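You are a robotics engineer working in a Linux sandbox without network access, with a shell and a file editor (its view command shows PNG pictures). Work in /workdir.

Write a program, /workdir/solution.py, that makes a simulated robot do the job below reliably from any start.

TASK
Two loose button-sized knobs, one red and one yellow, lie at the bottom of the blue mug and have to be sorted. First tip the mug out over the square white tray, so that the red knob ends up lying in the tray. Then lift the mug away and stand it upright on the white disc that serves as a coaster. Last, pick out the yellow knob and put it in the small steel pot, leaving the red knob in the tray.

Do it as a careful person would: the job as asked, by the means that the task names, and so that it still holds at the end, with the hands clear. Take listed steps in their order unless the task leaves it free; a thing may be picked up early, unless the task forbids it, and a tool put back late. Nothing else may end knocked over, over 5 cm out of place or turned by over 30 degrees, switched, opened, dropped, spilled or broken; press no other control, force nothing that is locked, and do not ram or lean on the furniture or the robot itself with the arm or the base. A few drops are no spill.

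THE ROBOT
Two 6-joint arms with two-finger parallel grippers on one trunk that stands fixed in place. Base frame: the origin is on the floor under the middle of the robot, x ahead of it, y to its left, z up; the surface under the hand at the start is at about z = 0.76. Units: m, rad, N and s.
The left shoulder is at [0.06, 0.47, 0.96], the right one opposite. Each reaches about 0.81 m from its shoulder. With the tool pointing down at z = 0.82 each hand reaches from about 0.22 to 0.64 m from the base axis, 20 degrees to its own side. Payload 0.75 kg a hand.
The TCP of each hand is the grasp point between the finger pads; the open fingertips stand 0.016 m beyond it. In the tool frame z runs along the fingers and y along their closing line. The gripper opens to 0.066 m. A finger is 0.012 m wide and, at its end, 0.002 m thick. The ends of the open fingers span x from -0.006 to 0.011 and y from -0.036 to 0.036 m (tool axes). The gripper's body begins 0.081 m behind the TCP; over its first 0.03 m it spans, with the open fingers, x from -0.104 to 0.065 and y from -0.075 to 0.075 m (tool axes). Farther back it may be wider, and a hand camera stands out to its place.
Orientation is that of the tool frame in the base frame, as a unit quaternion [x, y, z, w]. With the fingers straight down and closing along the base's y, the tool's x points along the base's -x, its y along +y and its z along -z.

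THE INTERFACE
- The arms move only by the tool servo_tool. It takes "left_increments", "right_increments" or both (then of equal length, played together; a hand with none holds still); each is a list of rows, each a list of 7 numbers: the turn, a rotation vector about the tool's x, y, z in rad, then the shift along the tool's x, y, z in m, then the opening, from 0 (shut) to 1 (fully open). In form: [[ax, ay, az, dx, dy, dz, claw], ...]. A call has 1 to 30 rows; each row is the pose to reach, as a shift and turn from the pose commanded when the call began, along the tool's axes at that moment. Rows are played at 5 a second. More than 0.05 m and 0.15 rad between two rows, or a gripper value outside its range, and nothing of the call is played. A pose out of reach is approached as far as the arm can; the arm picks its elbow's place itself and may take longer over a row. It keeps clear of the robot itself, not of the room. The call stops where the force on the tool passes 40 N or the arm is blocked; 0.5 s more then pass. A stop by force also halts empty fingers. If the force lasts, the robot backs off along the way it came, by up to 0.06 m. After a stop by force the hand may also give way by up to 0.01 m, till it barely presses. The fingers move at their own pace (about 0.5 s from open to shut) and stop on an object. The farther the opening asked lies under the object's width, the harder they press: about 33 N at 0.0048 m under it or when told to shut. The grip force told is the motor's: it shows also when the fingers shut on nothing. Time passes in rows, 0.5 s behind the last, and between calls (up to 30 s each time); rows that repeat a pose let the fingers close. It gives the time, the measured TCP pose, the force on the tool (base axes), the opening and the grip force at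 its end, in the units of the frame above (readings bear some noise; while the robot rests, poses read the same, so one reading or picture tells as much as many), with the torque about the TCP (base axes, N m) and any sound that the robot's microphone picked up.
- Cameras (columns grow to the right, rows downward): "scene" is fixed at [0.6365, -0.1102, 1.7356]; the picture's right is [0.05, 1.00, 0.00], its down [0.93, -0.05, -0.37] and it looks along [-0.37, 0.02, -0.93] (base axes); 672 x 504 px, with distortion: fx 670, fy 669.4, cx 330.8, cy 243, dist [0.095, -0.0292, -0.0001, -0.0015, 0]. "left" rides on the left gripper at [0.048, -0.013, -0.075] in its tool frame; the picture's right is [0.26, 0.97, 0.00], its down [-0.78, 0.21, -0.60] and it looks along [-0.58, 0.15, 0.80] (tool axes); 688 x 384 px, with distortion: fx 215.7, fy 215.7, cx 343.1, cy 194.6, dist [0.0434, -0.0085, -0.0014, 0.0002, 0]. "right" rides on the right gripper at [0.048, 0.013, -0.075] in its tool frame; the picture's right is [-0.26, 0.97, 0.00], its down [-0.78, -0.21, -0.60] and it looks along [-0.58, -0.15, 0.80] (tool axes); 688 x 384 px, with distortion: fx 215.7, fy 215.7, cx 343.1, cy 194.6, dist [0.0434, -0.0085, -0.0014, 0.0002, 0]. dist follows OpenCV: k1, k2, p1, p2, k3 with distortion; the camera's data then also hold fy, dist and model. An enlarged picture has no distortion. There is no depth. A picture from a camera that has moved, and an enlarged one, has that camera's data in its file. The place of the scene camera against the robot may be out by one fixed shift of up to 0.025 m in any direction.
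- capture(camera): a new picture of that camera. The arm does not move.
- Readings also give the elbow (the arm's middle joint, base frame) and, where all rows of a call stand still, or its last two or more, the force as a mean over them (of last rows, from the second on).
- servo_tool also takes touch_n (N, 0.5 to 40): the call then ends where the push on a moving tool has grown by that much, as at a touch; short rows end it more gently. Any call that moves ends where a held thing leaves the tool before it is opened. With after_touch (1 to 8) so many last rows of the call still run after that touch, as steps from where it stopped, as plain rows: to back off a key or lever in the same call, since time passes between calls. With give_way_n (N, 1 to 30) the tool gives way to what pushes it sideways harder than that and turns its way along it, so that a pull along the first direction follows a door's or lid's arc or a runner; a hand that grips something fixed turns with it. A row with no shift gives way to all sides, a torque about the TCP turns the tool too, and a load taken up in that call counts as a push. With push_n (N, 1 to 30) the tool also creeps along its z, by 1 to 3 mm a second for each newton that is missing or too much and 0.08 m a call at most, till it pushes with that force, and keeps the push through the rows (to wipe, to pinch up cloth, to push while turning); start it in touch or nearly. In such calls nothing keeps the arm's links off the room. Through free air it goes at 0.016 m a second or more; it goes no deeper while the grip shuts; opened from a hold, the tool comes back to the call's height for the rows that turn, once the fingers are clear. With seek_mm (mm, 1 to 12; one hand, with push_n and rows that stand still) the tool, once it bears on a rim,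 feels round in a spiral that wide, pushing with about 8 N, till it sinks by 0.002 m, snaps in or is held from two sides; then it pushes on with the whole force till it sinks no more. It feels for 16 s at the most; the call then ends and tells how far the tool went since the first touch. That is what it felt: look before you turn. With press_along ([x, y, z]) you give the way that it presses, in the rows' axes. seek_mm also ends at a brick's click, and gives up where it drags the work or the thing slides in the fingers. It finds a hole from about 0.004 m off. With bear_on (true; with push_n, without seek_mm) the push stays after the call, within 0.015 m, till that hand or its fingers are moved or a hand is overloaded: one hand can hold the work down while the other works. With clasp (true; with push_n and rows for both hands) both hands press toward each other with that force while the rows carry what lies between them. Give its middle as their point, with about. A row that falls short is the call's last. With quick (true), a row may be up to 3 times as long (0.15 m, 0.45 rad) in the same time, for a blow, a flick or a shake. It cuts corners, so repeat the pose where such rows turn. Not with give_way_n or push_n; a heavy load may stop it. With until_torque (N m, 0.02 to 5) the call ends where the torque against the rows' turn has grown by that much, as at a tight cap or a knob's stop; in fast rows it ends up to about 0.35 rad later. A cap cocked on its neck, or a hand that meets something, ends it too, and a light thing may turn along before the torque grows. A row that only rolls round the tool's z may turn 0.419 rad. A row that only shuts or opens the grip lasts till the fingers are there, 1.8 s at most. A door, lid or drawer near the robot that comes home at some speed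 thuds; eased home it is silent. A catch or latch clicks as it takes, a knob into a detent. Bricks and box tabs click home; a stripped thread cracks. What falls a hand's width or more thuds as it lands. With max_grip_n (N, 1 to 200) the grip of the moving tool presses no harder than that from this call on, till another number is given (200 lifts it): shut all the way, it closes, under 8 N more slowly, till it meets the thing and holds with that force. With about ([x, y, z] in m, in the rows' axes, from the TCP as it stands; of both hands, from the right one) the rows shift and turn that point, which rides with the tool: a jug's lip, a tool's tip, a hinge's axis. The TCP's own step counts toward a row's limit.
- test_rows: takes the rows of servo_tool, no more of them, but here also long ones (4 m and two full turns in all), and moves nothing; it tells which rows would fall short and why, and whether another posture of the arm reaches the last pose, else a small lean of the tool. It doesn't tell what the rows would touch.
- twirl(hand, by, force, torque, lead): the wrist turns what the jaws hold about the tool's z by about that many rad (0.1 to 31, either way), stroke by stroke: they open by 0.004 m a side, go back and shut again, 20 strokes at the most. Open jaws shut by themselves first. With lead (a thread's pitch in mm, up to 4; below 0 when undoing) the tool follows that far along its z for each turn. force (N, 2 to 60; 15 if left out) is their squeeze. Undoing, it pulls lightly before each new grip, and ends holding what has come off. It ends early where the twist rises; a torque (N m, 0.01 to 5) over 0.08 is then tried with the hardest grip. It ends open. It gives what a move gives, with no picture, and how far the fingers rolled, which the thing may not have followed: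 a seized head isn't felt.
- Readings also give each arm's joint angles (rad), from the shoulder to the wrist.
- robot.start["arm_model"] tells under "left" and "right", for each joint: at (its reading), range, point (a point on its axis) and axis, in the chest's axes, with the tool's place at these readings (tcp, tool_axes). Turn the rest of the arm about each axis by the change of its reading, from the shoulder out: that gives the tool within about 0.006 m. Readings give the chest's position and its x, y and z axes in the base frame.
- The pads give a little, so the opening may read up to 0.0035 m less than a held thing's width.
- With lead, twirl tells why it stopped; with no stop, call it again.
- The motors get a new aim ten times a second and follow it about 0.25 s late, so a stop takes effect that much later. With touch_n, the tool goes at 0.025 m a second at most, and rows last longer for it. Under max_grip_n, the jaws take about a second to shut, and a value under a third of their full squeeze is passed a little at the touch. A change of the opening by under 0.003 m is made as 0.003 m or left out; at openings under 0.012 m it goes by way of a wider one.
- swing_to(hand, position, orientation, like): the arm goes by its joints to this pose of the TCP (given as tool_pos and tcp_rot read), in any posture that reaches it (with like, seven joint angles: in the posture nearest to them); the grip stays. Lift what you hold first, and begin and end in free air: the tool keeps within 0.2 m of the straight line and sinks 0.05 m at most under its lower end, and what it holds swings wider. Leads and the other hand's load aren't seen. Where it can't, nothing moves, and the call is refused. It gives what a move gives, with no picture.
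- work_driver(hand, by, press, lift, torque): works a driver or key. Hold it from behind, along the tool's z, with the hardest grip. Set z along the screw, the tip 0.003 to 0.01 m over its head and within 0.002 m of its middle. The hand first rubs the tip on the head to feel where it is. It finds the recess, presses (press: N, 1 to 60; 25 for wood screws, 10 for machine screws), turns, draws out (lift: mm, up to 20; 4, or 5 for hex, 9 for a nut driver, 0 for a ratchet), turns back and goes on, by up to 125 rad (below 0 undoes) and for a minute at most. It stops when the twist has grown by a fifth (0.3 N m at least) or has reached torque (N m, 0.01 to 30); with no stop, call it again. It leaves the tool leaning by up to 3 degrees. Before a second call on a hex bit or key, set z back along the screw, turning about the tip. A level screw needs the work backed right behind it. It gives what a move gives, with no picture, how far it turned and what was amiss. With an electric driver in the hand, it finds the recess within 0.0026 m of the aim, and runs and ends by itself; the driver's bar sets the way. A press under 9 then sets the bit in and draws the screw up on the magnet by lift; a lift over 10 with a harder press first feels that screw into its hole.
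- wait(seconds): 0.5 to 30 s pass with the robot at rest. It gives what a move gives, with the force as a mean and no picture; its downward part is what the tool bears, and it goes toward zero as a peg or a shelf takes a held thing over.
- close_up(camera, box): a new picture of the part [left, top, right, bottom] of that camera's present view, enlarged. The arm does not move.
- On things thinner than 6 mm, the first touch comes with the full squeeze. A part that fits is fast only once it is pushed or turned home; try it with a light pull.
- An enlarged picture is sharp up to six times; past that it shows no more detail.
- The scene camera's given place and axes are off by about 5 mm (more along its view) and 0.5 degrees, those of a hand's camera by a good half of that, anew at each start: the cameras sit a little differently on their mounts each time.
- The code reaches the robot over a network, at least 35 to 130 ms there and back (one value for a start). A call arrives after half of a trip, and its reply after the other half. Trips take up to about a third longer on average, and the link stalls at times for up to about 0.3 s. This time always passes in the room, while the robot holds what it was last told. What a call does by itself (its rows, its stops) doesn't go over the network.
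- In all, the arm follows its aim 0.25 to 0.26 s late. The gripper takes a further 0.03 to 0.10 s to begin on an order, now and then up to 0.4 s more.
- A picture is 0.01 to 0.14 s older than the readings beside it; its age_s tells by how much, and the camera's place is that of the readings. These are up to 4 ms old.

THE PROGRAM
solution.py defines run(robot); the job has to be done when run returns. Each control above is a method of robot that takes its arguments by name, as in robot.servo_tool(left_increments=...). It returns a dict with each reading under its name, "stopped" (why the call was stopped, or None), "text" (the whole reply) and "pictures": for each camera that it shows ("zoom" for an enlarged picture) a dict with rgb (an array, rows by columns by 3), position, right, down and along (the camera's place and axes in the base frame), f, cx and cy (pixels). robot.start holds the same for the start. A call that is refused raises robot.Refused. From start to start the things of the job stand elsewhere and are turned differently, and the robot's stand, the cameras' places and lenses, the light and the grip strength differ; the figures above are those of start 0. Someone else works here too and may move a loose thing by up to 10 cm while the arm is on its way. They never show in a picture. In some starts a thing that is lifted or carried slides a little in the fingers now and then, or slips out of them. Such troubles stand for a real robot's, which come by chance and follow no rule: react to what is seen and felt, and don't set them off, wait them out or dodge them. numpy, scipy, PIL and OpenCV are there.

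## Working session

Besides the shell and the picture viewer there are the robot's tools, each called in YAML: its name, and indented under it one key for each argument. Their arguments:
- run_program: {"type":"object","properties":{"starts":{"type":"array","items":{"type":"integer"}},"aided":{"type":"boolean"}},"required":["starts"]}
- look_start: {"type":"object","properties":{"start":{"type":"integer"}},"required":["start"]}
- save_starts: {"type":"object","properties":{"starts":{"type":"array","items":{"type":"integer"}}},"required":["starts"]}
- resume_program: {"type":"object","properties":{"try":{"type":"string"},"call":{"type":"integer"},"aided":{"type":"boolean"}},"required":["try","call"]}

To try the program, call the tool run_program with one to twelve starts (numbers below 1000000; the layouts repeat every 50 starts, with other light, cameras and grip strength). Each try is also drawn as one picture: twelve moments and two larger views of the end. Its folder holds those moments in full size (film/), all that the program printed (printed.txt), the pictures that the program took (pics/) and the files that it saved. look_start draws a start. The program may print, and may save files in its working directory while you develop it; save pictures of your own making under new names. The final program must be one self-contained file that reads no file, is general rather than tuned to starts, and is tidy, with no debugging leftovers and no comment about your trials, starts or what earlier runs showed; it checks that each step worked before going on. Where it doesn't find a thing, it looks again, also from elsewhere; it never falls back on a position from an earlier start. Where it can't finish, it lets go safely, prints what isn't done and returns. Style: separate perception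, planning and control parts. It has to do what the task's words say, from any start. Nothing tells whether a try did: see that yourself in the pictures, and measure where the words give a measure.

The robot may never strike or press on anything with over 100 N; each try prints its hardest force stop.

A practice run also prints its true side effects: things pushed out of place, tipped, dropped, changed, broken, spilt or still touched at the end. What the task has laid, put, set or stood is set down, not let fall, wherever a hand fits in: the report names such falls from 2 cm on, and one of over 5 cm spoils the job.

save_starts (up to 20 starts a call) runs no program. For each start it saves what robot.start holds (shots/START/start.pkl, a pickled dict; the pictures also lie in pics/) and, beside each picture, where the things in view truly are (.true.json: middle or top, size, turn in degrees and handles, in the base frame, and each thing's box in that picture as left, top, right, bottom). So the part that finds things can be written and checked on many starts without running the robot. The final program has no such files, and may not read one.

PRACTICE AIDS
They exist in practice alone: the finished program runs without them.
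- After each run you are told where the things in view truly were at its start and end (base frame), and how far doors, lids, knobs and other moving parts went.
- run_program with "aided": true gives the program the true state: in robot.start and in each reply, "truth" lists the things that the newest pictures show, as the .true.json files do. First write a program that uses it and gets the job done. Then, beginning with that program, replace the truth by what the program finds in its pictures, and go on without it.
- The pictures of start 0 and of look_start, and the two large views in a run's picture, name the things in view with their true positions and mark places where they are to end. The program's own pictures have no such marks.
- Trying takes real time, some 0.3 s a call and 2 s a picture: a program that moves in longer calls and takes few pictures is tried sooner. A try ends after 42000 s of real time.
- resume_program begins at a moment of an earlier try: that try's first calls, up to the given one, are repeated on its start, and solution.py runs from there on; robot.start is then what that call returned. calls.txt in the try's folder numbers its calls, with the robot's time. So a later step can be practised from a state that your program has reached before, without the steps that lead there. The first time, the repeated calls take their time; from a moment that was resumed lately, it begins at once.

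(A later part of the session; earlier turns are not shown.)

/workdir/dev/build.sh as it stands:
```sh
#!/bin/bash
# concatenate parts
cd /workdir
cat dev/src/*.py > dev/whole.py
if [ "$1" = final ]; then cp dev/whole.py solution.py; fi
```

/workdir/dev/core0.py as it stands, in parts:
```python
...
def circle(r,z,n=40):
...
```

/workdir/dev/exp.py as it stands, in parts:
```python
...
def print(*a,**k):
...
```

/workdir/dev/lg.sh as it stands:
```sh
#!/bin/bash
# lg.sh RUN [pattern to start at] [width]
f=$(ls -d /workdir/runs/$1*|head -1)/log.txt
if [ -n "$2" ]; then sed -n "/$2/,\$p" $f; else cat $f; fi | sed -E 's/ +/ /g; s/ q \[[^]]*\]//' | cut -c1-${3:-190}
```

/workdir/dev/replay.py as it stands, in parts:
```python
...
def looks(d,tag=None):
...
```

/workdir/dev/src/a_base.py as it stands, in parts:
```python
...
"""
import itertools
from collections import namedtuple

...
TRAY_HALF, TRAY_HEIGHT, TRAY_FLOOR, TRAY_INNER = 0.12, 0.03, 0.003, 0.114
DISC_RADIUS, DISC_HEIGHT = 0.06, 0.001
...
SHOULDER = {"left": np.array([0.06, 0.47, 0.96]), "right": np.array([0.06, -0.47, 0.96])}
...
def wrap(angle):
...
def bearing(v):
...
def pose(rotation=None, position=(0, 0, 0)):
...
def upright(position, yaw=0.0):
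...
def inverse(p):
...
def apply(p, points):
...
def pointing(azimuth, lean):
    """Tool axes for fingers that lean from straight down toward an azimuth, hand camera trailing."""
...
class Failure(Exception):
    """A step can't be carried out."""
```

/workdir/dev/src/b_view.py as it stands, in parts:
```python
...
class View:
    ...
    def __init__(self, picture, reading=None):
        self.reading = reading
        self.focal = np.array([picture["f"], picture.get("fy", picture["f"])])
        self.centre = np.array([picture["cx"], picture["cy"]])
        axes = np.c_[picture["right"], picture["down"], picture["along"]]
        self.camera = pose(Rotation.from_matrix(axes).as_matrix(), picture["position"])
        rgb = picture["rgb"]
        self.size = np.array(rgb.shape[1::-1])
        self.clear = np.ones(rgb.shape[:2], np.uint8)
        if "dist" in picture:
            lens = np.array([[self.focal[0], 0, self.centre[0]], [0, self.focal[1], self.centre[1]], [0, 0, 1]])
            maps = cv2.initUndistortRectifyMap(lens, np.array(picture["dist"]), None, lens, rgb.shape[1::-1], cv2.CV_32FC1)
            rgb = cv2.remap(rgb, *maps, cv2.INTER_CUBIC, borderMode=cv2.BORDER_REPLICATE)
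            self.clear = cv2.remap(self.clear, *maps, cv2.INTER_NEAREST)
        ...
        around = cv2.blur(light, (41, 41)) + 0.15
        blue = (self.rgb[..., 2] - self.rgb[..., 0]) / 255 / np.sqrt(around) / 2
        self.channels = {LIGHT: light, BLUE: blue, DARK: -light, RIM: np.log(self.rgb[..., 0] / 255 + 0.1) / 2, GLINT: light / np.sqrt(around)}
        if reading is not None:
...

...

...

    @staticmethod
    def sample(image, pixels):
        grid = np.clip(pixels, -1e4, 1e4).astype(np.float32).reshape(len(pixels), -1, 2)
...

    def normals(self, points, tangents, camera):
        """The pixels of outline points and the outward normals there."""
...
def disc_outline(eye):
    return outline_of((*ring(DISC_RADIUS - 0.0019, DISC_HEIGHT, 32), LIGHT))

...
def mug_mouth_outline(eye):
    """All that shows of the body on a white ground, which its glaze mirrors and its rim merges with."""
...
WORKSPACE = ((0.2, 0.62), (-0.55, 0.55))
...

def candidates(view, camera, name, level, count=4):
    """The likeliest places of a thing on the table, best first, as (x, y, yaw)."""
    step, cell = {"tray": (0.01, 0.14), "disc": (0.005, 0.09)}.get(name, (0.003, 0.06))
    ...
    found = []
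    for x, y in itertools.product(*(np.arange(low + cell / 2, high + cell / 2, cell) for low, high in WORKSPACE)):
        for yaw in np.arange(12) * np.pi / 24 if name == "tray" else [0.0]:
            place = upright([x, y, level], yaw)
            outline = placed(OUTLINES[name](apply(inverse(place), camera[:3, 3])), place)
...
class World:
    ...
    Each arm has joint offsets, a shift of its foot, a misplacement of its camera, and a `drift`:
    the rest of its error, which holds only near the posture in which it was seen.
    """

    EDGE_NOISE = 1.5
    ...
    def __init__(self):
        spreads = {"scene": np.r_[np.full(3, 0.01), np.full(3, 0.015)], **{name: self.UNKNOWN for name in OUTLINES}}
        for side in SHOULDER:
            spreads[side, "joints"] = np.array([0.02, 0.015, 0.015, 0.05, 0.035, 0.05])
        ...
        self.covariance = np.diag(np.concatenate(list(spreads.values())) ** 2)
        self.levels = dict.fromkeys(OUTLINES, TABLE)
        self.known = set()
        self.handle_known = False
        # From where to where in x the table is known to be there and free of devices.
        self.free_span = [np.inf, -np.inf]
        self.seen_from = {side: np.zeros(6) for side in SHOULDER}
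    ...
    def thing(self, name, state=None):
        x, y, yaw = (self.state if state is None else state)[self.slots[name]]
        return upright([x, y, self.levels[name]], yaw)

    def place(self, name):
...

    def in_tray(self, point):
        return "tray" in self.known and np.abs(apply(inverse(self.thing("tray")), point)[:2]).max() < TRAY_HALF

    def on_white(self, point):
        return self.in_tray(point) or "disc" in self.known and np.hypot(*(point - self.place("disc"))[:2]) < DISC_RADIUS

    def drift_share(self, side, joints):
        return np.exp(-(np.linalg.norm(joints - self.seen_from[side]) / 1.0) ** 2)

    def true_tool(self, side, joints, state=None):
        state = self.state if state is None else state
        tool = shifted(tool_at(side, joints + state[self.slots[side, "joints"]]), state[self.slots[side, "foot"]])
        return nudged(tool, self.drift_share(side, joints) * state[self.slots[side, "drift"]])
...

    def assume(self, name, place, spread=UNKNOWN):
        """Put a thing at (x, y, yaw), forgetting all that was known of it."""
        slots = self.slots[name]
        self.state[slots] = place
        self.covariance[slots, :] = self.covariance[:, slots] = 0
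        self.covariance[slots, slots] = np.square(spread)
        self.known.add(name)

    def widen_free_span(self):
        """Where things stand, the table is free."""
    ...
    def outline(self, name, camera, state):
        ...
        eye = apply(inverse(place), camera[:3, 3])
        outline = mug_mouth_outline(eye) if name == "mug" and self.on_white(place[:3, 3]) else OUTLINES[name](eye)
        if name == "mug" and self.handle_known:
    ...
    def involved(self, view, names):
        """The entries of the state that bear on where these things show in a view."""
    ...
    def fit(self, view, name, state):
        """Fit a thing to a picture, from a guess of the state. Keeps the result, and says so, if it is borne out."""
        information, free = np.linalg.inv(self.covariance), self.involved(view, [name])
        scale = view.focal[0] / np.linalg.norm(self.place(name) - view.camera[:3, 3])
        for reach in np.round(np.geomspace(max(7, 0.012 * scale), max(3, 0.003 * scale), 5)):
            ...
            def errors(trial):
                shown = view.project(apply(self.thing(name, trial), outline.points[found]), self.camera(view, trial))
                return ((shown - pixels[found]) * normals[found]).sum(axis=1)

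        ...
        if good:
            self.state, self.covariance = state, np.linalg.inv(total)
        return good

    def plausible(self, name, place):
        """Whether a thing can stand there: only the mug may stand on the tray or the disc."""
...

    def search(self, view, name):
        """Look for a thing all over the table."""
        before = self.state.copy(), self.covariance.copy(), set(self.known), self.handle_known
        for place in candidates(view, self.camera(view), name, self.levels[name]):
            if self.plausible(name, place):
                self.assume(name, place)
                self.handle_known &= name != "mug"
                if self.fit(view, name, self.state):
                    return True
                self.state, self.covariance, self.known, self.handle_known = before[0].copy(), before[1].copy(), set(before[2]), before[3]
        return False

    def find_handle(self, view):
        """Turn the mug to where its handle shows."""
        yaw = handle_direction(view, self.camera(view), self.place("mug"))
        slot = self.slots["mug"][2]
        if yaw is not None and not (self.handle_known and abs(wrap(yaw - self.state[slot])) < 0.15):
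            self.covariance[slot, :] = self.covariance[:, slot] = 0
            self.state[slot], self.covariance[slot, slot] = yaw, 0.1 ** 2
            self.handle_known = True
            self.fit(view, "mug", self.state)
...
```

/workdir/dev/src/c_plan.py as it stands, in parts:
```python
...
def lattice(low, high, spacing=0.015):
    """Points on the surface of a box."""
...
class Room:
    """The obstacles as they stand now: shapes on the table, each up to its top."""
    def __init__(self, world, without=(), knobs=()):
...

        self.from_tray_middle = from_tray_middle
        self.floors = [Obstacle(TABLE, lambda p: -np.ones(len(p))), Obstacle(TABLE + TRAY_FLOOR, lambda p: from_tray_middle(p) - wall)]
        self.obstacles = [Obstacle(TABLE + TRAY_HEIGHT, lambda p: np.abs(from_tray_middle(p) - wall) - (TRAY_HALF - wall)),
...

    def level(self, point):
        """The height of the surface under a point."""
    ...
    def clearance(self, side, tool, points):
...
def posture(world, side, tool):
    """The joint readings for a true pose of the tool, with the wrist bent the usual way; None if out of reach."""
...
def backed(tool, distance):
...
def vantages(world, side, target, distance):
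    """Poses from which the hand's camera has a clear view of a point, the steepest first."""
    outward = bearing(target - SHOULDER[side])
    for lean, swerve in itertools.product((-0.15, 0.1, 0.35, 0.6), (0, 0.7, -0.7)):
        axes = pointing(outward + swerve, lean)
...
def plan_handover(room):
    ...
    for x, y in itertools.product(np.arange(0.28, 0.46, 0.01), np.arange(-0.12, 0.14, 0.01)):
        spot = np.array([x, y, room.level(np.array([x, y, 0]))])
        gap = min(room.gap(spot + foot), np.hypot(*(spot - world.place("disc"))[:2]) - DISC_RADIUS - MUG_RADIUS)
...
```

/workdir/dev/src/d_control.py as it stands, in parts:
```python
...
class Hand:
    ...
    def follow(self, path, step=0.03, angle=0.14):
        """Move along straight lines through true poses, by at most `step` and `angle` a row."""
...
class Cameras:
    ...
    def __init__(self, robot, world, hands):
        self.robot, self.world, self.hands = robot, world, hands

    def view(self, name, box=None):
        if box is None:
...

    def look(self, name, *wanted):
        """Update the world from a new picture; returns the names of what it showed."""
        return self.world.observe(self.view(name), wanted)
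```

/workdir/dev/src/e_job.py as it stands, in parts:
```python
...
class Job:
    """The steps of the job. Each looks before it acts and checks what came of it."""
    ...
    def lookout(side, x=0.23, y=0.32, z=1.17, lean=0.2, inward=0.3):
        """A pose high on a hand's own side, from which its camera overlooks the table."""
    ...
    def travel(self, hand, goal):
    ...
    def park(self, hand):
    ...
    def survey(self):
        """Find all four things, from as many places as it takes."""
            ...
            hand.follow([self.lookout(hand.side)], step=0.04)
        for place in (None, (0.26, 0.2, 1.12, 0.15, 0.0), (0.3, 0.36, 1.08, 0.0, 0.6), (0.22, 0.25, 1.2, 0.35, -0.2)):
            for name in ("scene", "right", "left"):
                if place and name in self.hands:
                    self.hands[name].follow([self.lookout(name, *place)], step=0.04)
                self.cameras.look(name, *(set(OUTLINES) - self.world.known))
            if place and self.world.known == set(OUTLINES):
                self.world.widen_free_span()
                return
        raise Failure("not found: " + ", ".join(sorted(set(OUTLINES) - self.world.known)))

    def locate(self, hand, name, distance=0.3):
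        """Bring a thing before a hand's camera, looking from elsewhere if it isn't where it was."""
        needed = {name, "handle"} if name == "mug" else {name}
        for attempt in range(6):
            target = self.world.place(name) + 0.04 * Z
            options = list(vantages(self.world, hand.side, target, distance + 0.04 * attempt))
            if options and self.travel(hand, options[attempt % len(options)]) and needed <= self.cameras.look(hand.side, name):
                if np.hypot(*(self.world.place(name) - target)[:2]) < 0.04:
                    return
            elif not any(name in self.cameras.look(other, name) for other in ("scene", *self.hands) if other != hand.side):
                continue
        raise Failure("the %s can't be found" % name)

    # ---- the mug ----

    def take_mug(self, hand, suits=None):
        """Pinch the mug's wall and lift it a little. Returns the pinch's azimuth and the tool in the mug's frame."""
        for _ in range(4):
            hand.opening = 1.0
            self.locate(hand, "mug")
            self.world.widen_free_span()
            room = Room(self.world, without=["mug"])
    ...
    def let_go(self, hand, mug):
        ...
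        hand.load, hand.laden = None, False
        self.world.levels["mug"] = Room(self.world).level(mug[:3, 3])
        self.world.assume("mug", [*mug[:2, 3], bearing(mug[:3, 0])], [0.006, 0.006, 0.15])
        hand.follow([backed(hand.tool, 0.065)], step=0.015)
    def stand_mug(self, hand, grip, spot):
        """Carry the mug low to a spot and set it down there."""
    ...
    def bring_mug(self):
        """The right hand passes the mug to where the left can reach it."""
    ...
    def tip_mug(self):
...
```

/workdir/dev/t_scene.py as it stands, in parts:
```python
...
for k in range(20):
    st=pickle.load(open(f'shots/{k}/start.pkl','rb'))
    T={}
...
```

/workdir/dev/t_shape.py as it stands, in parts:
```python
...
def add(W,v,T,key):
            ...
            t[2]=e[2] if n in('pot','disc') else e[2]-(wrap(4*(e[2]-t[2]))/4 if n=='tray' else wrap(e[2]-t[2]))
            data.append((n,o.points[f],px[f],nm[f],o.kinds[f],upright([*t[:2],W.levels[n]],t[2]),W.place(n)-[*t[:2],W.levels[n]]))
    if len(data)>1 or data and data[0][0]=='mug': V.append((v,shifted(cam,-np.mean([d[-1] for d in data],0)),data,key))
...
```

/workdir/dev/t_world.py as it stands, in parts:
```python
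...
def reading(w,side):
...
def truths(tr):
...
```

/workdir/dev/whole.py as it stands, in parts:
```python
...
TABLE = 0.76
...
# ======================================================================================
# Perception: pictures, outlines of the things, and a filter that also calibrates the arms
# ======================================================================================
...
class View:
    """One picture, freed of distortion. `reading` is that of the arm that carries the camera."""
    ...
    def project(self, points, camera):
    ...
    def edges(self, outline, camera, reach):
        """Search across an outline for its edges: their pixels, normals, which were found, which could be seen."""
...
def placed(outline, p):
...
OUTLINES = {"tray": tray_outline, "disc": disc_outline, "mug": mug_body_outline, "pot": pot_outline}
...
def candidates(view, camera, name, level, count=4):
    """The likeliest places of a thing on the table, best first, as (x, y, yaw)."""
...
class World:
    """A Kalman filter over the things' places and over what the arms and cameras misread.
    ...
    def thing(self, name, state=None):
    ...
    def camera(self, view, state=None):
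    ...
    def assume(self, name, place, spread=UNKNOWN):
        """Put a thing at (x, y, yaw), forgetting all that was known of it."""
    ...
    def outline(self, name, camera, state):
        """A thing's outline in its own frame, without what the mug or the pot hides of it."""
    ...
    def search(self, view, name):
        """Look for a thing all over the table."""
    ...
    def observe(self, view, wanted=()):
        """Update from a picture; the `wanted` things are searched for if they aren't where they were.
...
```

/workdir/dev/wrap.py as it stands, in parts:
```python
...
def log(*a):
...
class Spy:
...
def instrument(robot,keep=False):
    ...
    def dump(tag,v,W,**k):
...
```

```bash
cd /workdir; dev/lg.sh 016_start0 '> bring_mug' 250 | sed -E 's/\| tray.*pot [-0-9. ]+//'; echo; dev/lg.sh 016_start5 '> tip_mug' 250 | sed -E 's/\| tray.*pot [-0-9. ]+//' | tail -32
```

```text
> bring_mug #13 t=18.7
> take_mug #13 t=18.7 right
> locate #13 t=18.7 right mug
 r follow #14 at [ 0.456 -0.36 1.018] err [0.3 3.3 6.4] 1.2° w 66.1
 look #15 right ['mug'] -> handle,mug mug -7.3 -11.6 -0.8° | mug 0.455 -0.344 0.807 t0 y37 | knob 0.432 -0.362 0.775 t0 y37 | knob 0.450 -0.348 0.775 t0 y37
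> close_in #15 t=22.5 right
 r follow #16 at [ 0.403 -0.389 0.91 ] err [1.8 0.7 4.2] 1.0° w 34.0
 r settle x1 #17 at [ 0.403 -0.389 0.91 ] err [ 0.6 -0.7 1.9] 0.6° w 34.0
 look #18 right [] -> handle,mug,tray mug -5.4 -13.3 -1.0° | mug 0.455 -0.344 0.807 t0 y37 | knob 0.432 -0.362 0.775 t0 y37 | knob 0.450 -0.348 0.775 t0 y37
 r follow #19 at [ 0.405 -0.39 0.885] err [0.5 1.2 3.6] 0.7° w 34.0
 look #20 right [] -> handle,mug,tray mug -4.9 -12.8 -1.2° | mug 0.455 -0.344 0.807 t0 y37 | knob 0.432 -0.362 0.775 t0 y37 | knob 0.450 -0.348 0.775 t0 y37
 r follow #21 at [ 0.405 -0.39 0.885] err [2.3 1.5 4. ] 0.8° w 34.0
 r settle x1 #22 at [ 0.405 -0.39 0.885] err [-0.2 -0.3 1.1] 0.2° w 34.0
 r follow #23 at [ 0.405 -0.39 0.835] err [ 1.2 -0.4 1.6] 0.3° w 34.0
 grip 0.000 -> 0.0034
 r follow #25 at [ 0.405 -0.39 0.865] err [ 2.6 -0.4 0.6] 0.5° w 3.4
 look #26 scene ['tray'] -> disc,pot,tray | mug 0.463 -0.355 0.837 t0 y23 | knob 0.438 -0.366 0.804 t0 y21 | knob 0.458 -0.358 0.804 t0 y17
 look #27 left ['tray'] -> disc,pot,tray | mug 0.463 -0.355 0.837 t0 y23 | knob 0.438 -0.366 0.804 t0 y21 | knob 0.458 -0.358 0.804 t0 y17
> stand_mug #27 t=36.4 right
 r follow #29 at [ 0.328 -0.068 0.868] err [3. 0.5 0.9] 0.7° w 3.4
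 r settle x1 #30 at [ 0.328 -0.068 0.868] err [ 0.8 -1. -1.5] 0.8° w 3.4
 r follow #31 at [ 0.328 -0.068 0.848] err [ 0.4 -0.4 -1.2] 0.3° w 3.4
 r follow #32 at [ 0.328 -0.068 0.83 ] err [ 2.1 2.3 11.7] 0.7° w 3.6
> let_go #33 t=49.5 right
 grip 0.034 -> 0.0335
 r follow #35 at [ 0.331 -0.066 0.908] err [ 0.6 -2.1 -1.4] 0.6° w 33.5
> park #35 t=52.7 right
 r follow #36 at [ 0.23 -0.32 1.17] err [-0.5 -0.1 -3.5] 0.5° w 65.5
> tip_mug #36 t=57.5
> take_mug #36 t=57.5 left
> locate #36 t=57.5 left mug
 l follow #37 at [0.32 0.027 1.005] err [ 1.6 -0.2 12.9] 1.8° w 66.1
 look #38 left ['mug'] -> disc,mug,tray mug -2.3 -10.6 -21.5° | mug 0.382 -0.036 0.811 t0 y18 | knob 0.356 -0.044 0.779 t0 y16 | knob 0.377 -0.039 0.779 t0 y11
 look #39 scene ['mug'] -> disc,handle,mug,pot,tray mug -1.6 -10.3 -0.1° | mug 0.382 -0.036 0.811 t0 y18 | knob 0.356 -0.044 0.779 t0 y16 | knob 0.377 -0.039 0.779 t0 y11
 l follow #40 at [ 0.263 -0.016 1.039] err [ 0.4 0.7 11.5] 1.3° w 66.1
 look #41 left ['mug'] -> disc,mug,pot,tray mug -1.4 -10.0 -0.3° | mug 0.382 -0.036 0.811 t0 y18 | knob 0.356 -0.044 0.779 t0 y16 | knob 0.377 -0.039 0.779 t0 y11
 look #42 scene ['mug'] -> disc,handle,mug,pot,tray mug -1.6 -10.1 -0.2° | mug 0.382 -0.036 0.811 t0 y18 | knob 0.356 -0.044 0.779 t0 y16 | knob 0.377 -0.039 0.779 t0 y11
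 l follow #43 at [0.384 0.073 1.073] err [-1.2 1.9 12.7] 1.6° w 66.1
 look #44 left ['mug'] -> mug,tray mug -2.0 -10.3 -0.6° | mug 0.382 -0.036 0.811 t0 y18 | knob 0.356 -0.044 0.779 t0 y16 | knob 0.377 -0.039 0.779 t0 y11
 look #45 scene ['mug'] -> disc,handle,mug,pot,tray mug -1.8 -10.0 -0.3° | mug 0.382 -0.036 0.811 t0 y18 | knob 0.356 -0.044 0.779 t0 y16 | knob 0.377 -0.039 0.779 t0 y11
 l follow #46 at [0.253 0.137 1.062] err [-0.1 0.5 7.4] 1.4° w 66.1
 look #47 left ['mug'] -> disc,mug,pot,tray mug -2.2 -10.0 -11.1° | mug 0.382 -0.036 0.811 t0 y18 | knob 0.356 -0.044 0.779 t0 y16 | knob 0.377 -0.039 0.779 t0 y11
 look #48 scene ['mug'] -> disc,handle,mug,pot,tray mug -2.0 -9.7 -0.0° | mug 0.382 -0.036 0.811 t0 y18 | knob 0.356 -0.044 0.779 t0 y16 | knob 0.377 -0.039 0.779 t0 y11
 l follow #49 at [0.129 0.032 1.09 ] err [0.6 0.7 9.2] 1.3° w 66.1
 look #50 left ['mug'] -> disc,mug,pot,tray mug -1.5 -9.8 0.1° | mug 0.382 -0.036 0.811 t0 y18 | knob 0.356 -0.044 0.779 t0 y16 | knob 0.377 -0.039 0.779 t0 y11
 look #51 scene ['mug'] -> disc,handle,mug,pot,tray mug -1.8 -9.7 -0.0° | mug 0.382 -0.036 0.811 t0 y18 | knob 0.356 -0.044 0.779 t0 y16 | knob 0.377 -0.039 0.779 t0 y11
 l follow #52 at [0.267 0.112 1.176] err [-3.3 4.3 11.9] 1.8° w 66.1
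 look #53 left ['mug'] -> disc,mug,pot,tray mug -2.5 -9.8 -17.6° | mug 0.382 -0.036 0.811 t0 y18 | knob 0.356 -0.044 0.779 t0 y16 | knob 0.377 -0.039 0.779 t0 y11
 look #54 scene ['mug'] -> disc,handle,mug,pot,tray mug -2.0 -9.7 -0.0° | mug 0.382 -0.036 0.811 t0 y18 | knob 0.356 -0.044 0.779 t0 y16 | knob 0.377 -0.039 0.779 t0 y11
Traceback (most recent call last):
 File "solution.py", line 9, in run
 grip=J.tip_mug()
 File "/workdir/dev/wrap.py", line 34, in g
 r=f(self,*a,**k)
 File "/workdir/dev/whole.py", line 1174, in tip_mug
 azimuth, grip = self.take_mug(hand, suits)
 ~~~~~~~~~~~~~^^^^^^^^^^^^^
 File "/workdir/dev/wrap.py", line 34, in g
 r=f(self,*a,**k)
 File "/workdir/dev/whole.py", line 1103, in take_mug
 self.locate(hand, "mug")
 ~~~~~~~~~~~^^^^^^^^^^^^^
 File "/workdir/dev/wrap.py", line 34, in g
 r=f(self,*a,**k)
 File "/workdir/dev/whole.py", line 1095, in locate
 raise Failure("the %s can't be found" % name)
whole.Failure: the mug can't be found


 look #42 left [] -> disc,handle,mug,tray mug -6.4 0.7 -0.7° | mug 0.317 0.080 0.807 t0 y35 | knob 0.293 0.064 0.775 t0 y35 | knob 0.311 0.076 0.775 t0 y35
 l follow #43 at [0.265 0.049 0.885] err [-1.6 -3. 3.3] 0.3° w 33.8
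 l settle x1 #44 at [0.265 0.049 0.885] err [ 0.3 -1.4 0.9] 0.4° w 33.8
 look #45 left [] -> disc,handle,mug,tray mug -6.5 0.1 -1.0° | mug 0.317 0.080 0.807 t0 y35 | knob 0.293 0.064 0.775 t0 y35 | knob 0.311 0.076 0.775 t0 y35
 l follow #46 at [0.265 0.049 0.885] err [ 1.5 0.5 -0.7] 0.3° w 33.8
 l follow #47 at [0.265 0.049 0.835] err [2. 0.2 0.2] 0.4° w 33.8
 grip 0.000 -> 0.0049
 l follow #49 at [0.265 0.049 0.865] err [ 1.9 -1.9 2.9] 0.5° w 4.9
 l follow #50 at [0.266 0.049 0.944] err [ 1.4 -1.2 3.9] 0.9° w 4.9
 l follow #51 at [ 0.371 -0.134 0.887] err [ 1.8 -0.2 -3.2] 0.7° w 4.9
 l follow #52 at [ 0.371 -0.115 0.885] err [ 2.3 -1. -2.9] 0.5° w 4.9
 l follow #53 at [ 0.371 -0.104 0.905] err [ 1.4 -2.1 -4.6] 0.9° w 4.9
 l follow #56 at [0.266 0.049 0.959] err [ 1.7 -0.7 2.9] 0.6° w 4.6
 look #57 scene ['disc'] -> tray | mug 0.268 0.103 0.934 t1 y98 | knob 0.359 -0.173 0.773 t97 y152 | knob 0.357 -0.106 0.772 t180 y-123
 look #58 right ['disc'] -> disc,tray | mug 0.268 0.103 0.935 t1 y98 | knob 0.359 -0.173 0.773 t97 y152 | knob 0.357 -0.106 0.772 t180 y-123
> stand_mug #58 t=103.4 left
 l follow #59 at [0.398 0.12 0.866] err [ 1. -0.6 0.7] 0.4° w 4.6
 l follow #60 at [0.398 0.12 0.846] err [ 0.9 -0.4 -0.6] 0.4° w 4.6
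 l follow #61 at [0.398 0.12 0.828] err [ 0.6 -3.9 8.2] 1.0° w 4.6
> let_go #62 t=111.9 left
 grip 0.034 -> 0.0334
 l follow #64 at [0.399 0.117 0.902] err [ 0.5 -0.9 -0.3] 0.5° w 33.4
> locate #64 t=115.0 left mug
 l follow #65 at [0.425 0.135 1.018] err [-0.7 0.3 0.6] 0.7° w 65.4
 look #66 left ['mug'] -> handle,mug,tray mug -5.5 1.3 -0.1° | mug 0.412 0.169 0.809 t0 y85 | knob 0.359 -0.173 0.773 t97 y152 | knob 0.357 -0.106 0.772 t180 y-123
> locate #66 t=117.4 left tray
 l follow #67 at [ 0.316 -0.018 1.053] err [1.4 2.5 2. ] 0.3° w 65.4
 look #68 left ['tray'] -> tray mug -6.0 1.1 -0.1° | mug 0.412 0.169 0.809 t0 y85 | knob 0.359 -0.173 0.773 t97 y152 | knob 0.357 -0.106 0.772 t180 y-123
 l follow #70 at [ 0.342 -0.137 0.857] err [3.7 1.3 1.5] 0.5° w 65.4
 look #71 left [] -> tray mug -6.0 0.9 -0.0° | mug 0.412 0.169 0.809 t0 y85 | knob 0.359 -0.173 0.773 t97 y152 | knob 0.357 -0.106 0.772 t180 y-123
 l follow #73 at [ 0.349 -0.09 0.863] err [ 0.7 -0.5 5.9] 0.5° w 65.4
 look #74 left [] -> tray mug -6.1 1.0 -0.0° | mug 0.412 0.169 0.809 t0 y85 | knob 0.359 -0.173 0.773 t97 y152 | knob 0.357 -0.106 0.772 t180 y-123
```

```bash
cd /workdir/dev; python3 t_edges.py 016_start0 mug 41 47 53
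```

```text
41 True reach 3.0 visible 54 found 52 in 50
47 False reach 3.0 visible 73 found 51 in 49
53 False reach 3.0 visible 73 found 53 in 51
```

View /tmp/m.png

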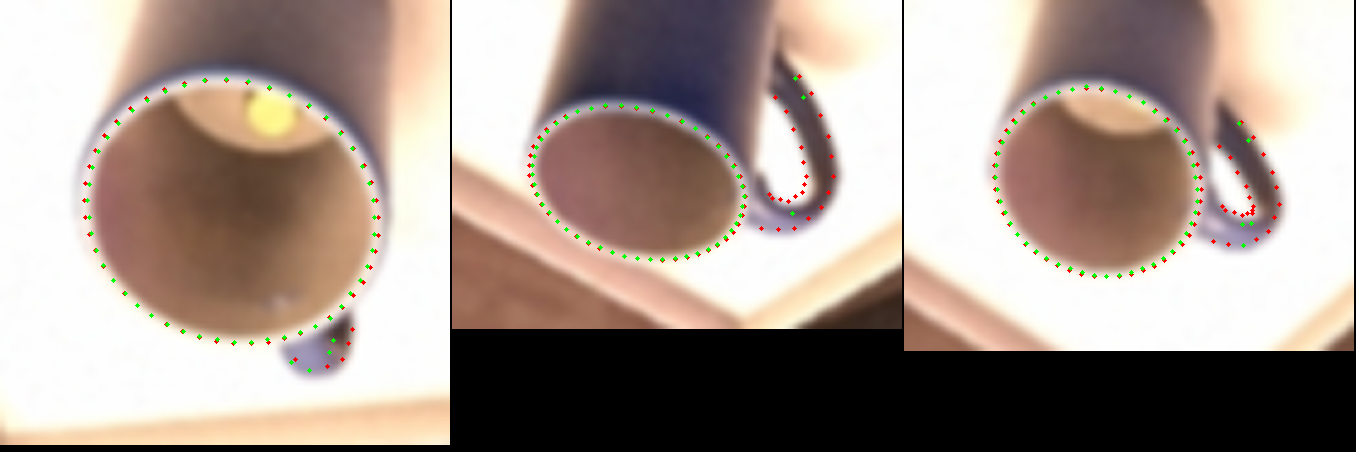

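```bash
cd /workdir; python3 - <<'E'
p='dev/src/b_view.py';s=open(p).read()
s=s.replace("/ 255 / np.sqrt(around) / 2\n","/ 255 / np.sqrt(around) / 2 - 0.4 * (light - 0.5).clip(0)\n")
open(p,'w').write(s)
E
dev/build.sh; cd dev; python3 replay.py 016_start0 38 41 44 47 50 53 | cut -c1-150; python3 t_world.py ../runs/007_* > /tmp/o.txt; awk '/runs/&&p{print p} {p=$0} END{print p}' /tmp/o.txt| cut -c1-170;  grep -c mug, /tmp/o.txt;  grep -c handle /tmp/o.txt; cd ..; python3 dev/t_scene.py 2>&1 | cut -c1-32 | tr -s ' ' | tr '\n' ';'
python3 - <<'E'
import sys;sys.path.insert(0,'/workdir/dev')
from replay import *
ims=[]
for run in ('016_start3','016_start5'):
    for r in looks('/workdir/runs/'+run,'knob'): ims.append(cv2.resize(r['raw'],(460,340),interpolation=cv2.INTER_AREA));print(r['raw'].shape,{k:v for k,v in r['picture'].items() if k in('f','cx','cy')})
cv2.imwrite('/tmp/m.png',np.vstack([np.hstack(ims[:3]),np.hstack(ims[3:])])[...,::-1])
E
```

```text
38 left ['disc', 'handle', 'mug', 'tray']  tray  -4.2 -11.2  -1.2° disc  -0.3 -12.0 pot  -0.7  -9.6 mug  -1.5  -9.5  -0.7°
41 left ['disc', 'mug', 'pot', 'tray']  tray  -4.1 -11.8  -1.3° disc   0.4 -13.2 pot  -0.5 -11.0 mug  -1.4 -10.0  -0.2°
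44 left ['mug', 'tray']  tray  -4.5 -11.5  -0.9° disc   0.1 -13.2 pot  -0.8 -10.4 mug  -1.7 -10.2  -0.6°
47 left ['disc', 'mug', 'pot', 'tray']  tray  -4.4 -11.5  -1.2° disc  -0.2 -12.5 pot  -0.5 -10.3 mug  -1.8 -10.0  -0.3°
50 left ['disc', 'mug', 'pot', 'tray']  tray  -4.6 -11.0  -1.3° disc   0.2 -12.6 pot  -1.0 -10.6 mug  -1.5  -9.7   0.1°
53 left ['disc', 'mug', 'pot', 'tray']  tray  -4.6 -11.1  -1.2° disc  -0.3 -12.4 pot  -0.6 -10.5 mug  -1.9  -9.9  -0.2°
  right 0.2s handle,mug,tray               tray  -4.8 -11.6  -1.2° disc  -2.2 -12.3 pot  -2.6  -9.8 mug  -8.0 -11.1  -0.3°
  right 0.2s handle,mug,tray               tray  -0.3  -1.7   0.3° disc  -1.6  -0.6 pot  -1.1  -0.8 mug  -1.7  -0.6   0.8°
  right 0.2s handle,mug,tray               tray   2.8  -3.0  -0.3° disc   3.5  -3.3 pot   4.4  -2.8 mug   1.8  -1.4  -1.1°
  right 0.2s handle,mug,tray               tray   4.5  -1.0  -0.2° disc   6.0  -1.3 pot   6.0  -0.4 mug   1.1  -0.4  -0.8°
  right 0.2s handle,mug,tray               tray  -6.1  -1.7   0.2° disc  -6.8  -1.6 pot  -6.1  -1.5 mug  -7.4  -2.3   0.0°
  right 0.2s handle,mug,tray               tray   4.7  -0.3  -0.1° disc   2.2   0.2 pot   1.8  -0.5 mug   5.0  -0.9  -0.1°
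23
20
0 disc,handle,mug,pot,tray ;1 handle,mug,pot,tray ;2 disc,handle,mug,tray ;3 disc,handle,mug,pot,tray ;4 disc,handle,mug,pot,tray ;5 disc,handle,mug,pot,tray ;6 handle,mug,pot,tray ;7 disc,handle,mug,pot,tray ;8 disc,tray ;9 disc,handle,mug,pot,tray ;10 handle,mug,tray ;11 disc,handle,mug,pot,tray ;12 disc,handle,mug,tray ;13 disc,mug,pot,tray ;14 handle,mug,tray ;15 disc,handle,mug,tray ;16 handle,mug,pot,tray ;17 disc,handle,mug,pot,tray ;18 handle,mug,pot,tray ;19 disc,mug,pot,tray ;(382, 688, 3) {'f': 338.0, 'cx': 342.7, 'cy': 295.5}
(382, 688, 3) {'f': 496.3, 'cx': 339.8, 'cy': 369.6}
(382, 688, 3) {'f': 496.3, 'cx': 339.8, 'cy': 369.6}
(382, 688, 3) {'f': 338.0, 'cx': 342.7, 'cy': 295.5}
(382, 688, 3) {'f': 496.3, 'cx': 339.8, 'cy': 369.6}
(382, 688, 3) {'f': 496.3, 'cx': 339.8, 'cy': 369.6}
```

View /tmp/m.png

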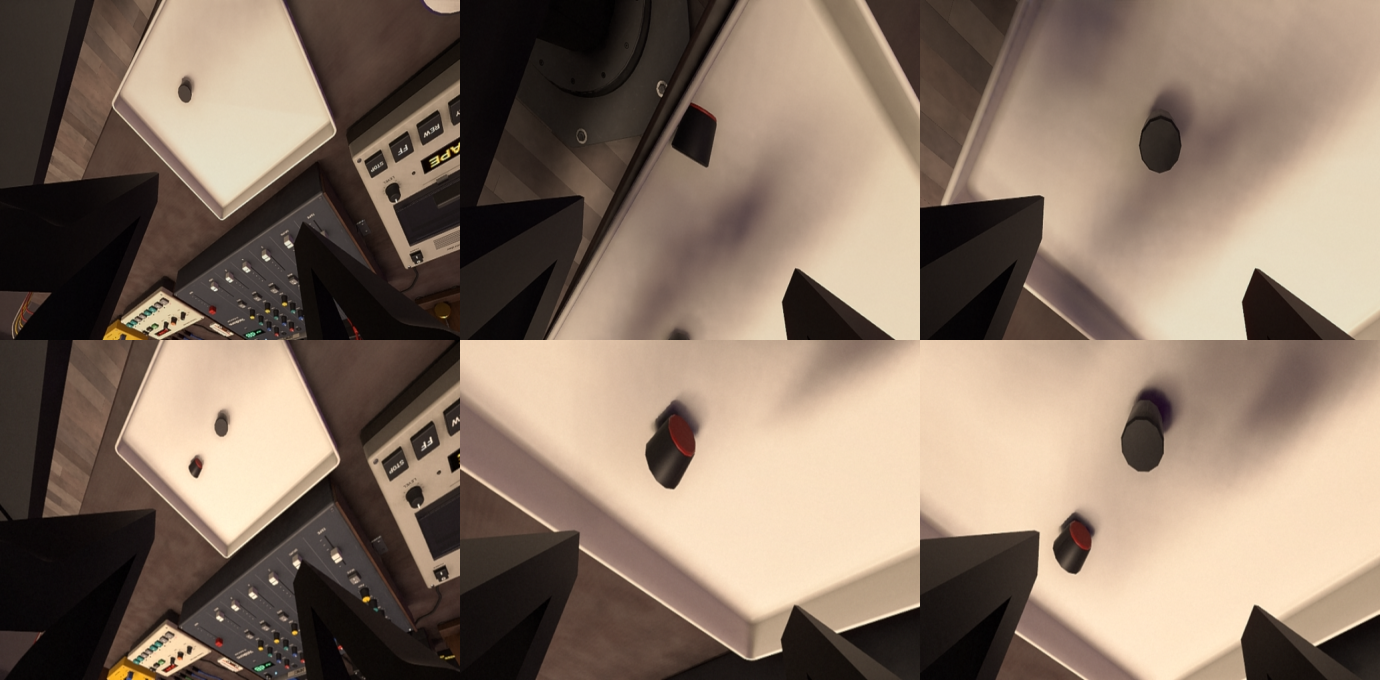

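```bash
cd /workdir; cat > /tmp/t.py <<'E'
import sys;sys.path.insert(0,'/workdir/dev')
from replay import *
import whole,json
ims=[]
for k,name in((6,'disc'),(14,'disc'),(16,'disc'),(2,'pot'),(4,'pot'),(8,'mug')):
    st=pickle.load(open(f'shots/{k}/start.pkl','rb'));v=View(st['pictures']['scene']);W=World()
    W.observe(v,[n for n in OUTLINES if n!=name]);T=truths(json.load(open(glob.glob(f'shots/{k}/**/*scene.true.json',recursive=True)[0]))['things'] if 0 else (lambda j:j if isinstance(j,list) else [x for x in j.values() if isinstance(x,list)][0])(json.load(open(glob.glob(f'shots/{k}/**/*scene.true.json',recursive=True)[0]))))
    print(k,T.get(name),[c.round(3) for c in candidates(v,W.camera(v),name,TABLE)])
    ok=W.search(v,name)
    if name in T and not ok: W.assume(name,T[name]+W.state[W.slots['tray']]-T['tray'])
    if name not in W.known: continue
    c=W.camera(v);o=placed(W.outline(name,c,W.state),W.thing(name));px,nm,found,vis=v.edges(o,c,5);pr=v.project(o.points,c)
    lo=np.maximum(pr.min(0)-25,0).astype(int);hi=(pr.max(0)+25).astype(int);s=220/max(hi-lo)
    im=cv2.resize(v.rgb[lo[1]:hi[1],lo[0]:hi[0]].astype(np.uint8),None,fx=s,fy=s,interpolation=cv2.INTER_CUBIC)
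    for p,q,f,w in zip(pr,px,found,vis):
        if w: cv2.circle(im,tuple(((p-lo+.5)*s).astype(int)),1,(255,0,0),-1)
        if f: cv2.circle(im,tuple(((q-lo+.5)*s).astype(int)),1,(0,255,0),-1)
    ims.append(cv2.copyMakeBorder(im,0,222-im.shape[0],0,222-im.shape[1],0))
cv2.imwrite('/tmp/m.png',np.hstack(ims)[...,::-1])
E
python3 /tmp/t.py
```

```text
6 [ 0.43    0.17   -1.5708] [array([0.43, 0.18, 0.  ]), array([ 0.285, -0.12 ,  0.   ]), array([0.29, 0.33, 0.  ]), array([ 0.315, -0.345,  0.   ])]
14 [ 0.43    0.22   -1.5708] [array([0.415, 0.21 , 0.   ]), array([ 0.28, -0.07,  0.  ]), array([ 0.42, -0.07,  0.  ]), array([0.42, 0.07, 0.  ])]
16 [ 0.43    0.12   -1.5708] [array([0.425, 0.115, 0.   ]), array([0.56, 0.07, 0.  ]), array([0.56 , 0.135, 0.   ]), array([0.24, 0.23, 0.  ])]
2 [0.331  0.274  2.9322] [array([0.332, 0.26 , 0.   ]), array([0.548, 0.14 , 0.   ]), array([0.548, 0.107, 0.   ]), array([0.575, 0.083, 0.   ])]
4 [0.301 0.151 1.501] [array([0.407, 0.299, 0.   ]), array([0.302, 0.128, 0.   ]), array([ 0.353, -0.418,  0.   ]), array([ 0.674, -0.382,  0.   ])]
8 [ 0.4641 -0.2679 -2.5831] [array([ 0.479, -0.28 ,  0.   ]), array([0.317, 0.029, 0.   ]), array([0.554, 0.203, 0.   ]), array([0.425, 0.098, 0.   ])]
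```

View /tmp/m.png

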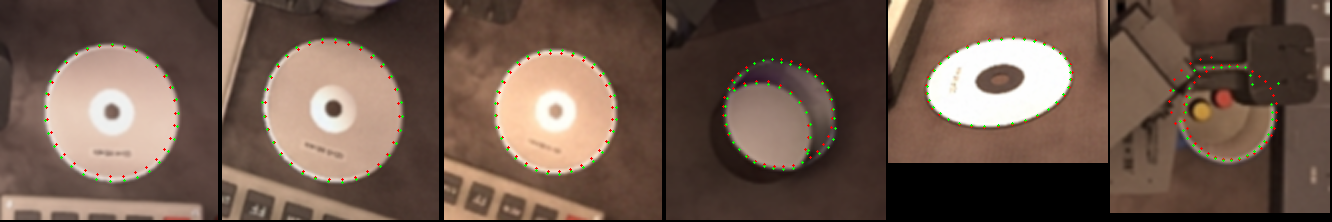

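```bash
cd /workdir; python3 - <<'E'
p='dev/src/b_view.py';s=open(p).read()
def rep(a,b,n=1):
    global s
    assert s.count(a)>=1,a
    s=s.replace(a,b)
rep("DISC_RADIUS - 0.0019","DISC_RADIUS - 0.0013")
rep('''def candidates(view, camera, name, level, count=4):
    """The likeliest places of a thing on the table, best first, as (x, y, yaw)."""''','''def candidates(view, camera, name, area, count=4):
    """The likeliest places of a thing in an area of the table, best first, as (x, y, yaw)."""''')
rep("for low, high in WORKSPACE)):","for low, high in area)):")
rep("place = upright([x, y, level], yaw)","place = upright([x, y, TABLE], yaw)")
rep('''        spreads = {"scene": np.r_[np.full(3, 0.01), np.full(3, 0.015)], **{name: self.UNKNOWN for name in OUTLINES}}
''','''        spreads = {"scene": np.r_[np.full(3, 0.01), np.full(3, 0.015)], "swell": [0.001]}
        spreads.update({name: self.UNKNOWN for name in OUTLINES})
''')
rep('''    the rest of its error, which holds only near the posture in which it was seen.
''','''    the rest of its error, which holds only near the posture in which it was seen.
    The `swell` is how much larger than it is a thing looks in the picture at hand.
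''')
rep('''        self.levels = dict.fromkeys(OUTLINES, TABLE)
        self.known = set()
''','''        self.known = set()
        # The cameras that have seen each thing at its present place.
        self.witnesses = {name: set() for name in OUTLINES}
''')
rep('''        return upright([x, y, self.levels[name]], yaw)
''','''        return upright([x, y, self.level([x, y, TABLE]) if name == "mug" else TABLE], yaw)
''')
rep('''    def in_tray(self, point):
        return "tray" in self.known and np.abs(apply(inverse(self.thing("tray")), point)[:2]).max() < TRAY_HALF

    def on_white(self, point):
        return self.in_tray(point) or "disc" in self.known and np.hypot(*(point - self.place("disc"))[:2]) < DISC_RADIUS
''','''    def in_tray(self, point):
        x, y, yaw = self.state[self.slots["tray"]]
        offset = (point[0] - x + 1j * (point[1] - y)) * np.exp(-1j * yaw)
        return "tray" in self.known and max(abs(offset.real), abs(offset.imag)) < TRAY_HALF

    def on_disc(self, point):
        return "disc" in self.known and np.hypot(*(point[:2] - self.state[self.slots["disc"][:2]])) < DISC_RADIUS

    def level(self, point):
        """The height of the surface under a point."""
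        return TABLE + TRAY_FLOOR * self.in_tray(point) + DISC_HEIGHT * self.on_disc(point)
''')
rep('''        outline = mug_mouth_outline(eye) if name == "mug" and self.on_white(place[:3, 3]) else''','''        outline = mug_mouth_outline(eye) if name == "mug" and place[2, 3] > TABLE else''')
rep('''    def assume(self, name, place, spread=UNKNOWN):
        """Put a thing at (x, y, yaw), forgetting all that was known of it."""
        slots = self.slots[name]
        self.state[slots] = place
        self.covariance[slots, :] = self.covariance[:, slots] = 0
        self.covariance[slots, slots] = np.square(spread)
        self.known.add(name)
''','''    def reset(self, slots, values, spreads):
        self.state[slots] = values
        self.covariance[slots, :] = self.covariance[:, slots] = 0
        self.covariance[slots, slots] = np.square(spreads)

    def assume(self, name, place, spread=UNKNOWN):
        """Put a thing at (x, y, yaw), forgetting all that was known of it."""
        self.reset(self.slots[name], place, spread)
        self.known.add(name)
        self.witnesses[name] = set()
''')
rep('''        information, free = np.linalg.inv(self.covariance), self.involved(view, [name])
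''','''        swell, state = self.slots["swell"], state.copy()
        self.reset(swell, 0, 0.001 if name == "disc" else 0.0003)
        state[swell] = 0
        information, free = np.linalg.inv(self.covariance), self.involved(view, [name, "swell"])
''')
rep("return ((shown - pixels[found]) * normals[found]).sum(axis=1)","return ((shown - pixels[found]) * normals[found]).sum(axis=1) + scale * trial[swell]")
rep('''            self.state, self.covariance = state, np.linalg.inv(total)
        return good''','''            self.state, self.covariance = state, np.linalg.inv(total)
            self.witnesses[name].add(view.reading and view.reading.side)
        return good''')
a=s.index("    def search(self, view, name):");b=s.index("    def find_handle")
s=s[:a]+'''    def search(self, view, name):
        """Look for a thing round about where it stood or, if that isn't sure, all over the table."""
        sure = name in self.known and len(self.witnesses[name]) > 1
        area = self.place(name)[:2, None] + [-0.14, 0.14] if sure else WORKSPACE
        for place in candidates(view, self.camera(view), name, area):
            if self.plausible(name, place):
                trial = copy.deepcopy(self)
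                trial.assume(name, place)
                trial.handle_known &= name != "mug"
                if trial.fit(view, name, trial.state):
                    vars(self).update(vars(trial))
                    return True
        return False

'''+s[b:]
rep('''        slot = self.slots["mug"][2]
        if yaw is not None and not (self.handle_known and abs(wrap(yaw - self.state[slot])) < 0.15):
            self.covariance[slot, :] = self.covariance[:, slot] = 0
            self.state[slot], self.covariance[slot, slot] = yaw, 0.1 ** 2
''','''        slot = self.slots["mug"][2:]
        if yaw is not None and not (self.handle_known and abs(wrap(yaw - self.state[slot][0])) < 0.15):
            self.reset(slot, yaw, 0.1)
''')
open(p,'w').write(s)
p='dev/src/a_base.py';s=open(p).read()
rep("import itertools\n","import copy\nimport itertools\n")
open(p,'w').write(s)
p='dev/src/c_plan.py';s=open(p).read()
a=s.index("    def level(self, point):");b=s.index("    @staticmethod\n    def spheres")
s=s[:a]+s[b:]
rep("        self.from_tray_middle = from_tray_middle\n","")
rep("room.level(np.array([x, y, 0]))","world.level([x, y])")
rep('''    for lean, swerve in itertools.product((-0.15, 0.1, 0.35, 0.6), (0, 0.7, -0.7)):''','''    for lean, swerve in sorted(itertools.product((-0.15, 0.1, 0.35, 0.6), (0, 0.6, -0.6)), key=lambda o: o[0] + 0.3 * abs(o[1])):''')
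open(p,'w').write(s)
p='dev/src/d_control.py';s=open(p).read()
rep('''    def look(self, name, *wanted):
        """Update the world from a new picture; returns the names of what it showed."""
        return self.world.observe(self.view(name), wanted)
''','''    def look(self, name, *wanted):
        """Update the world from a new picture; returns the names of what it showed."""
        self.latest[name] = self.view(name)
        return self.world.observe(self.latest[name], wanted)

    def zoom(self, name, points):
        """An enlarged picture of these points, from a camera that has just looked; None if they are out of its view."""
        view = self.latest[name]
        pixels = view.project(points, self.world.camera(view))
        low, high = np.maximum(pixels.min(axis=0) - 4, 0), np.minimum(pixels.max(axis=0) + 4, view.size - 1)
        return self.view(name, np.r_[low, high].astype(int).tolist()) if (high - low).min() > 20 else None
''')
rep("        self.robot, self.world, self.hands = robot, world, hands\n","        self.robot, self.world, self.hands = robot, world, hands\n        self.latest = {}\n")
open(p,'w').write(s)
p='dev/src/e_job.py';s=open(p).read()
rep('''        self.world.levels["mug"] = Room(self.world).level(mug[:3, 3])
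''','')
a=s.index("        for place in (None, (0.26");b=s.index("    # ---- the mug")
s=s[:a]+'''        for place in (None, (0.26, 0.2, 1.12, 0.15, 0.0), (0.3, 0.36, 1.08, 0.0, 0.6), (0.22, 0.25, 1.2, 0.35, -0.2)):
            for name in ("right", "left", "scene") if place else ("scene", "right", "left"):
                if place and name in self.hands:
                    self.hands[name].follow([self.lookout(name, *place)], step=0.04)
                self.cameras.look(name, *self.unconfirmed())
            if place and not self.unconfirmed():
                break
        if self.world.known != set(OUTLINES):
            raise Failure("not found: " + ", ".join(sorted(set(OUTLINES) - self.world.known)))
        self.world.widen_free_span()

    def unconfirmed(self):
        return [name for name in OUTLINES if len(self.world.witnesses[name]) < 2]

    def locate(self, hand, name, distance=0.3):
        """Bring a thing before a hand's camera, looking from elsewhere if it isn't where it was."""
        handle_seen = name != "mug"
        for attempt in range(6):
            target = self.world.place(name) + 0.04 * Z
            options = list(vantages(self.world, hand.side, target, distance + 0.02 * attempt))
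            arrived = options and self.travel(hand, options[attempt % len(options)])
            seen = self.cameras.look(hand.side, name) if arrived else set()
            handle_seen |= "handle" in seen
            if not (name in seen and handle_seen):
                for other in {"scene", *self.hands} - {hand.side}:
                    handle_seen |= "handle" in self.cameras.look(other, *({name} - seen))
            if name in seen and handle_seen and np.hypot(*(self.world.place(name) - target)[:2]) < 0.04:
                return
        raise Failure("the %s can't be found" % name)

'''+s[b:]
open(p,'w').write(s)
E
sed -i 's/W.levels\[n\]/W.place(n)[2]/g' dev/t_shape.py
dev/build.sh; python3 dev/t_scene.py 2>&1 | cut -c1-32 | tr -s ' ' | tr '\n' ';'; cd dev;  python3 t_world.py ../runs/007_* > /tmp/o.txt; awk '/runs/&&p{print p} {p=$0} END{print p}' /tmp/o.txt| cut -c1-170;  grep -c mug, /tmp/o.txt;  grep -c disc, /tmp/o.txt
cd ..; cat > solution.py <<'E'
import sys; sys.path.insert(0,'/workdir/dev')
from wrap import *
def run(robot):
    robot=instrument(robot);J=Job(robot);W=J.world
    def held(side,grip):
        J.cameras.hands[side].load,l=None,J.cameras.hands[side].load
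        robot.dump('held',J.cameras.view(side),W,grip=grip);J.cameras.hands[side].load=l
    tm=J.take_mug
    def take(hand,suits=None):
        r=tm(hand,suits);held(hand.side,r[1]);return r
    J.take_mug=take
    try:
        J.survey()
        J.locate(J.left,'pot');J.park(J.left)
        J.bring_mug()
        grip=J.tip_mug();held('left',grip)
        for n in('scene','right'): J.cameras.look(n,'disc')
        J.stand_mug(J.left,grip,J.world.place('disc'))
        J.left.opening=1.0
        J.locate(J.left,'mug');J.park(J.left)
        corners=apply(W.thing('tray'),lattice((-.12,-.12,0),(.12,.12,.03),1))
        def shot(name,pts):
            J.cameras.look(name);v=J.cameras.zoom(name,pts)
            if v: robot.dump('knob',v,W)
        shot('scene',corners);ks=[t for t in robot.truth if t['name']=='spare knob']
        shot('right',corners)
        J.locate(J.left,'tray',0.33);shot('left',corners)
        for k in ks:
            c=np.array(k['centre']);box=c+lattice([-.035]*3,[.035]*3,1)
            o=list(vantages(W,'left',c,0.2))
            if o and J.travel(J.left,o[0]): shot('left',box)
            for lean in(0,.3,.6):
                t=backed(pose(pointing(bearing(c-SHOULDER['left']),lean),c+.008*Z),.05)
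                if posture(W,'left',t) is not None and Room(W).clearance('left',t,J.left.points)>.005:
                    J.left.opening=.55
                    if J.travel(J.left,t): shot('left',box)
                    J.left.opening=1.0
                    break
    except Exception: log(traceback.format_exc())
E
```

```text
0 disc,handle,mug,pot,tray ;1 disc,handle,mug,pot,tray ;2 disc,handle,mug,pot,tray ;3 disc,handle,mug,pot,tray ;4 disc,handle,mug,pot,tray ;5 disc,handle,mug,pot,tray ;6 disc,handle,mug,pot,tray ;7 disc,handle,mug,pot,tray ;8 disc,tray ;9 disc,handle,mug,pot,tray ;10 handle,mug,tray ;11 disc,handle,mug,pot,tray ;12 disc,handle,mug,tray ;13 disc,mug,pot,tray ;14 disc,handle,mug,tray ;15 disc,handle,mug,tray ;16 disc,handle,mug,pot,tray ;17 disc,handle,mug,pot,tray ;18 disc,handle,mug,pot,tray ;19 disc,mug,pot,tray ;  right 0.2s handle,mug,tray               tray  -4.6 -11.6  -1.2° disc  -1.6 -12.3 pot  -2.3  -9.6 mug  -8.0 -11.3  -0.3°
  right 0.2s handle,mug,tray               tray  -0.0  -1.5   0.3° disc  -1.0  -0.4 pot  -0.8  -0.5 mug  -1.5  -0.3   0.8°
  right 0.2s handle,mug,tray               tray   3.2  -3.4  -0.4° disc   4.6  -3.7 pot   5.2  -2.8 mug   2.2  -1.8  -1.1°
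  right 0.2s handle,mug,tray               tray   4.4  -1.1  -0.3° disc   6.0  -1.6 pot   6.1  -0.5 mug   1.0  -0.7  -0.8°
  right 0.2s handle,mug,tray               tray  -5.9  -1.7   0.2° disc  -6.1  -1.6 pot  -5.9  -1.3 mug  -7.2  -2.4   0.0°
  right 0.2s handle,mug,tray               tray   5.1  -0.6  -0.1° disc   2.9  -0.2 pot   2.3  -0.8 mug   5.3  -1.2  -0.1°
23
23
```

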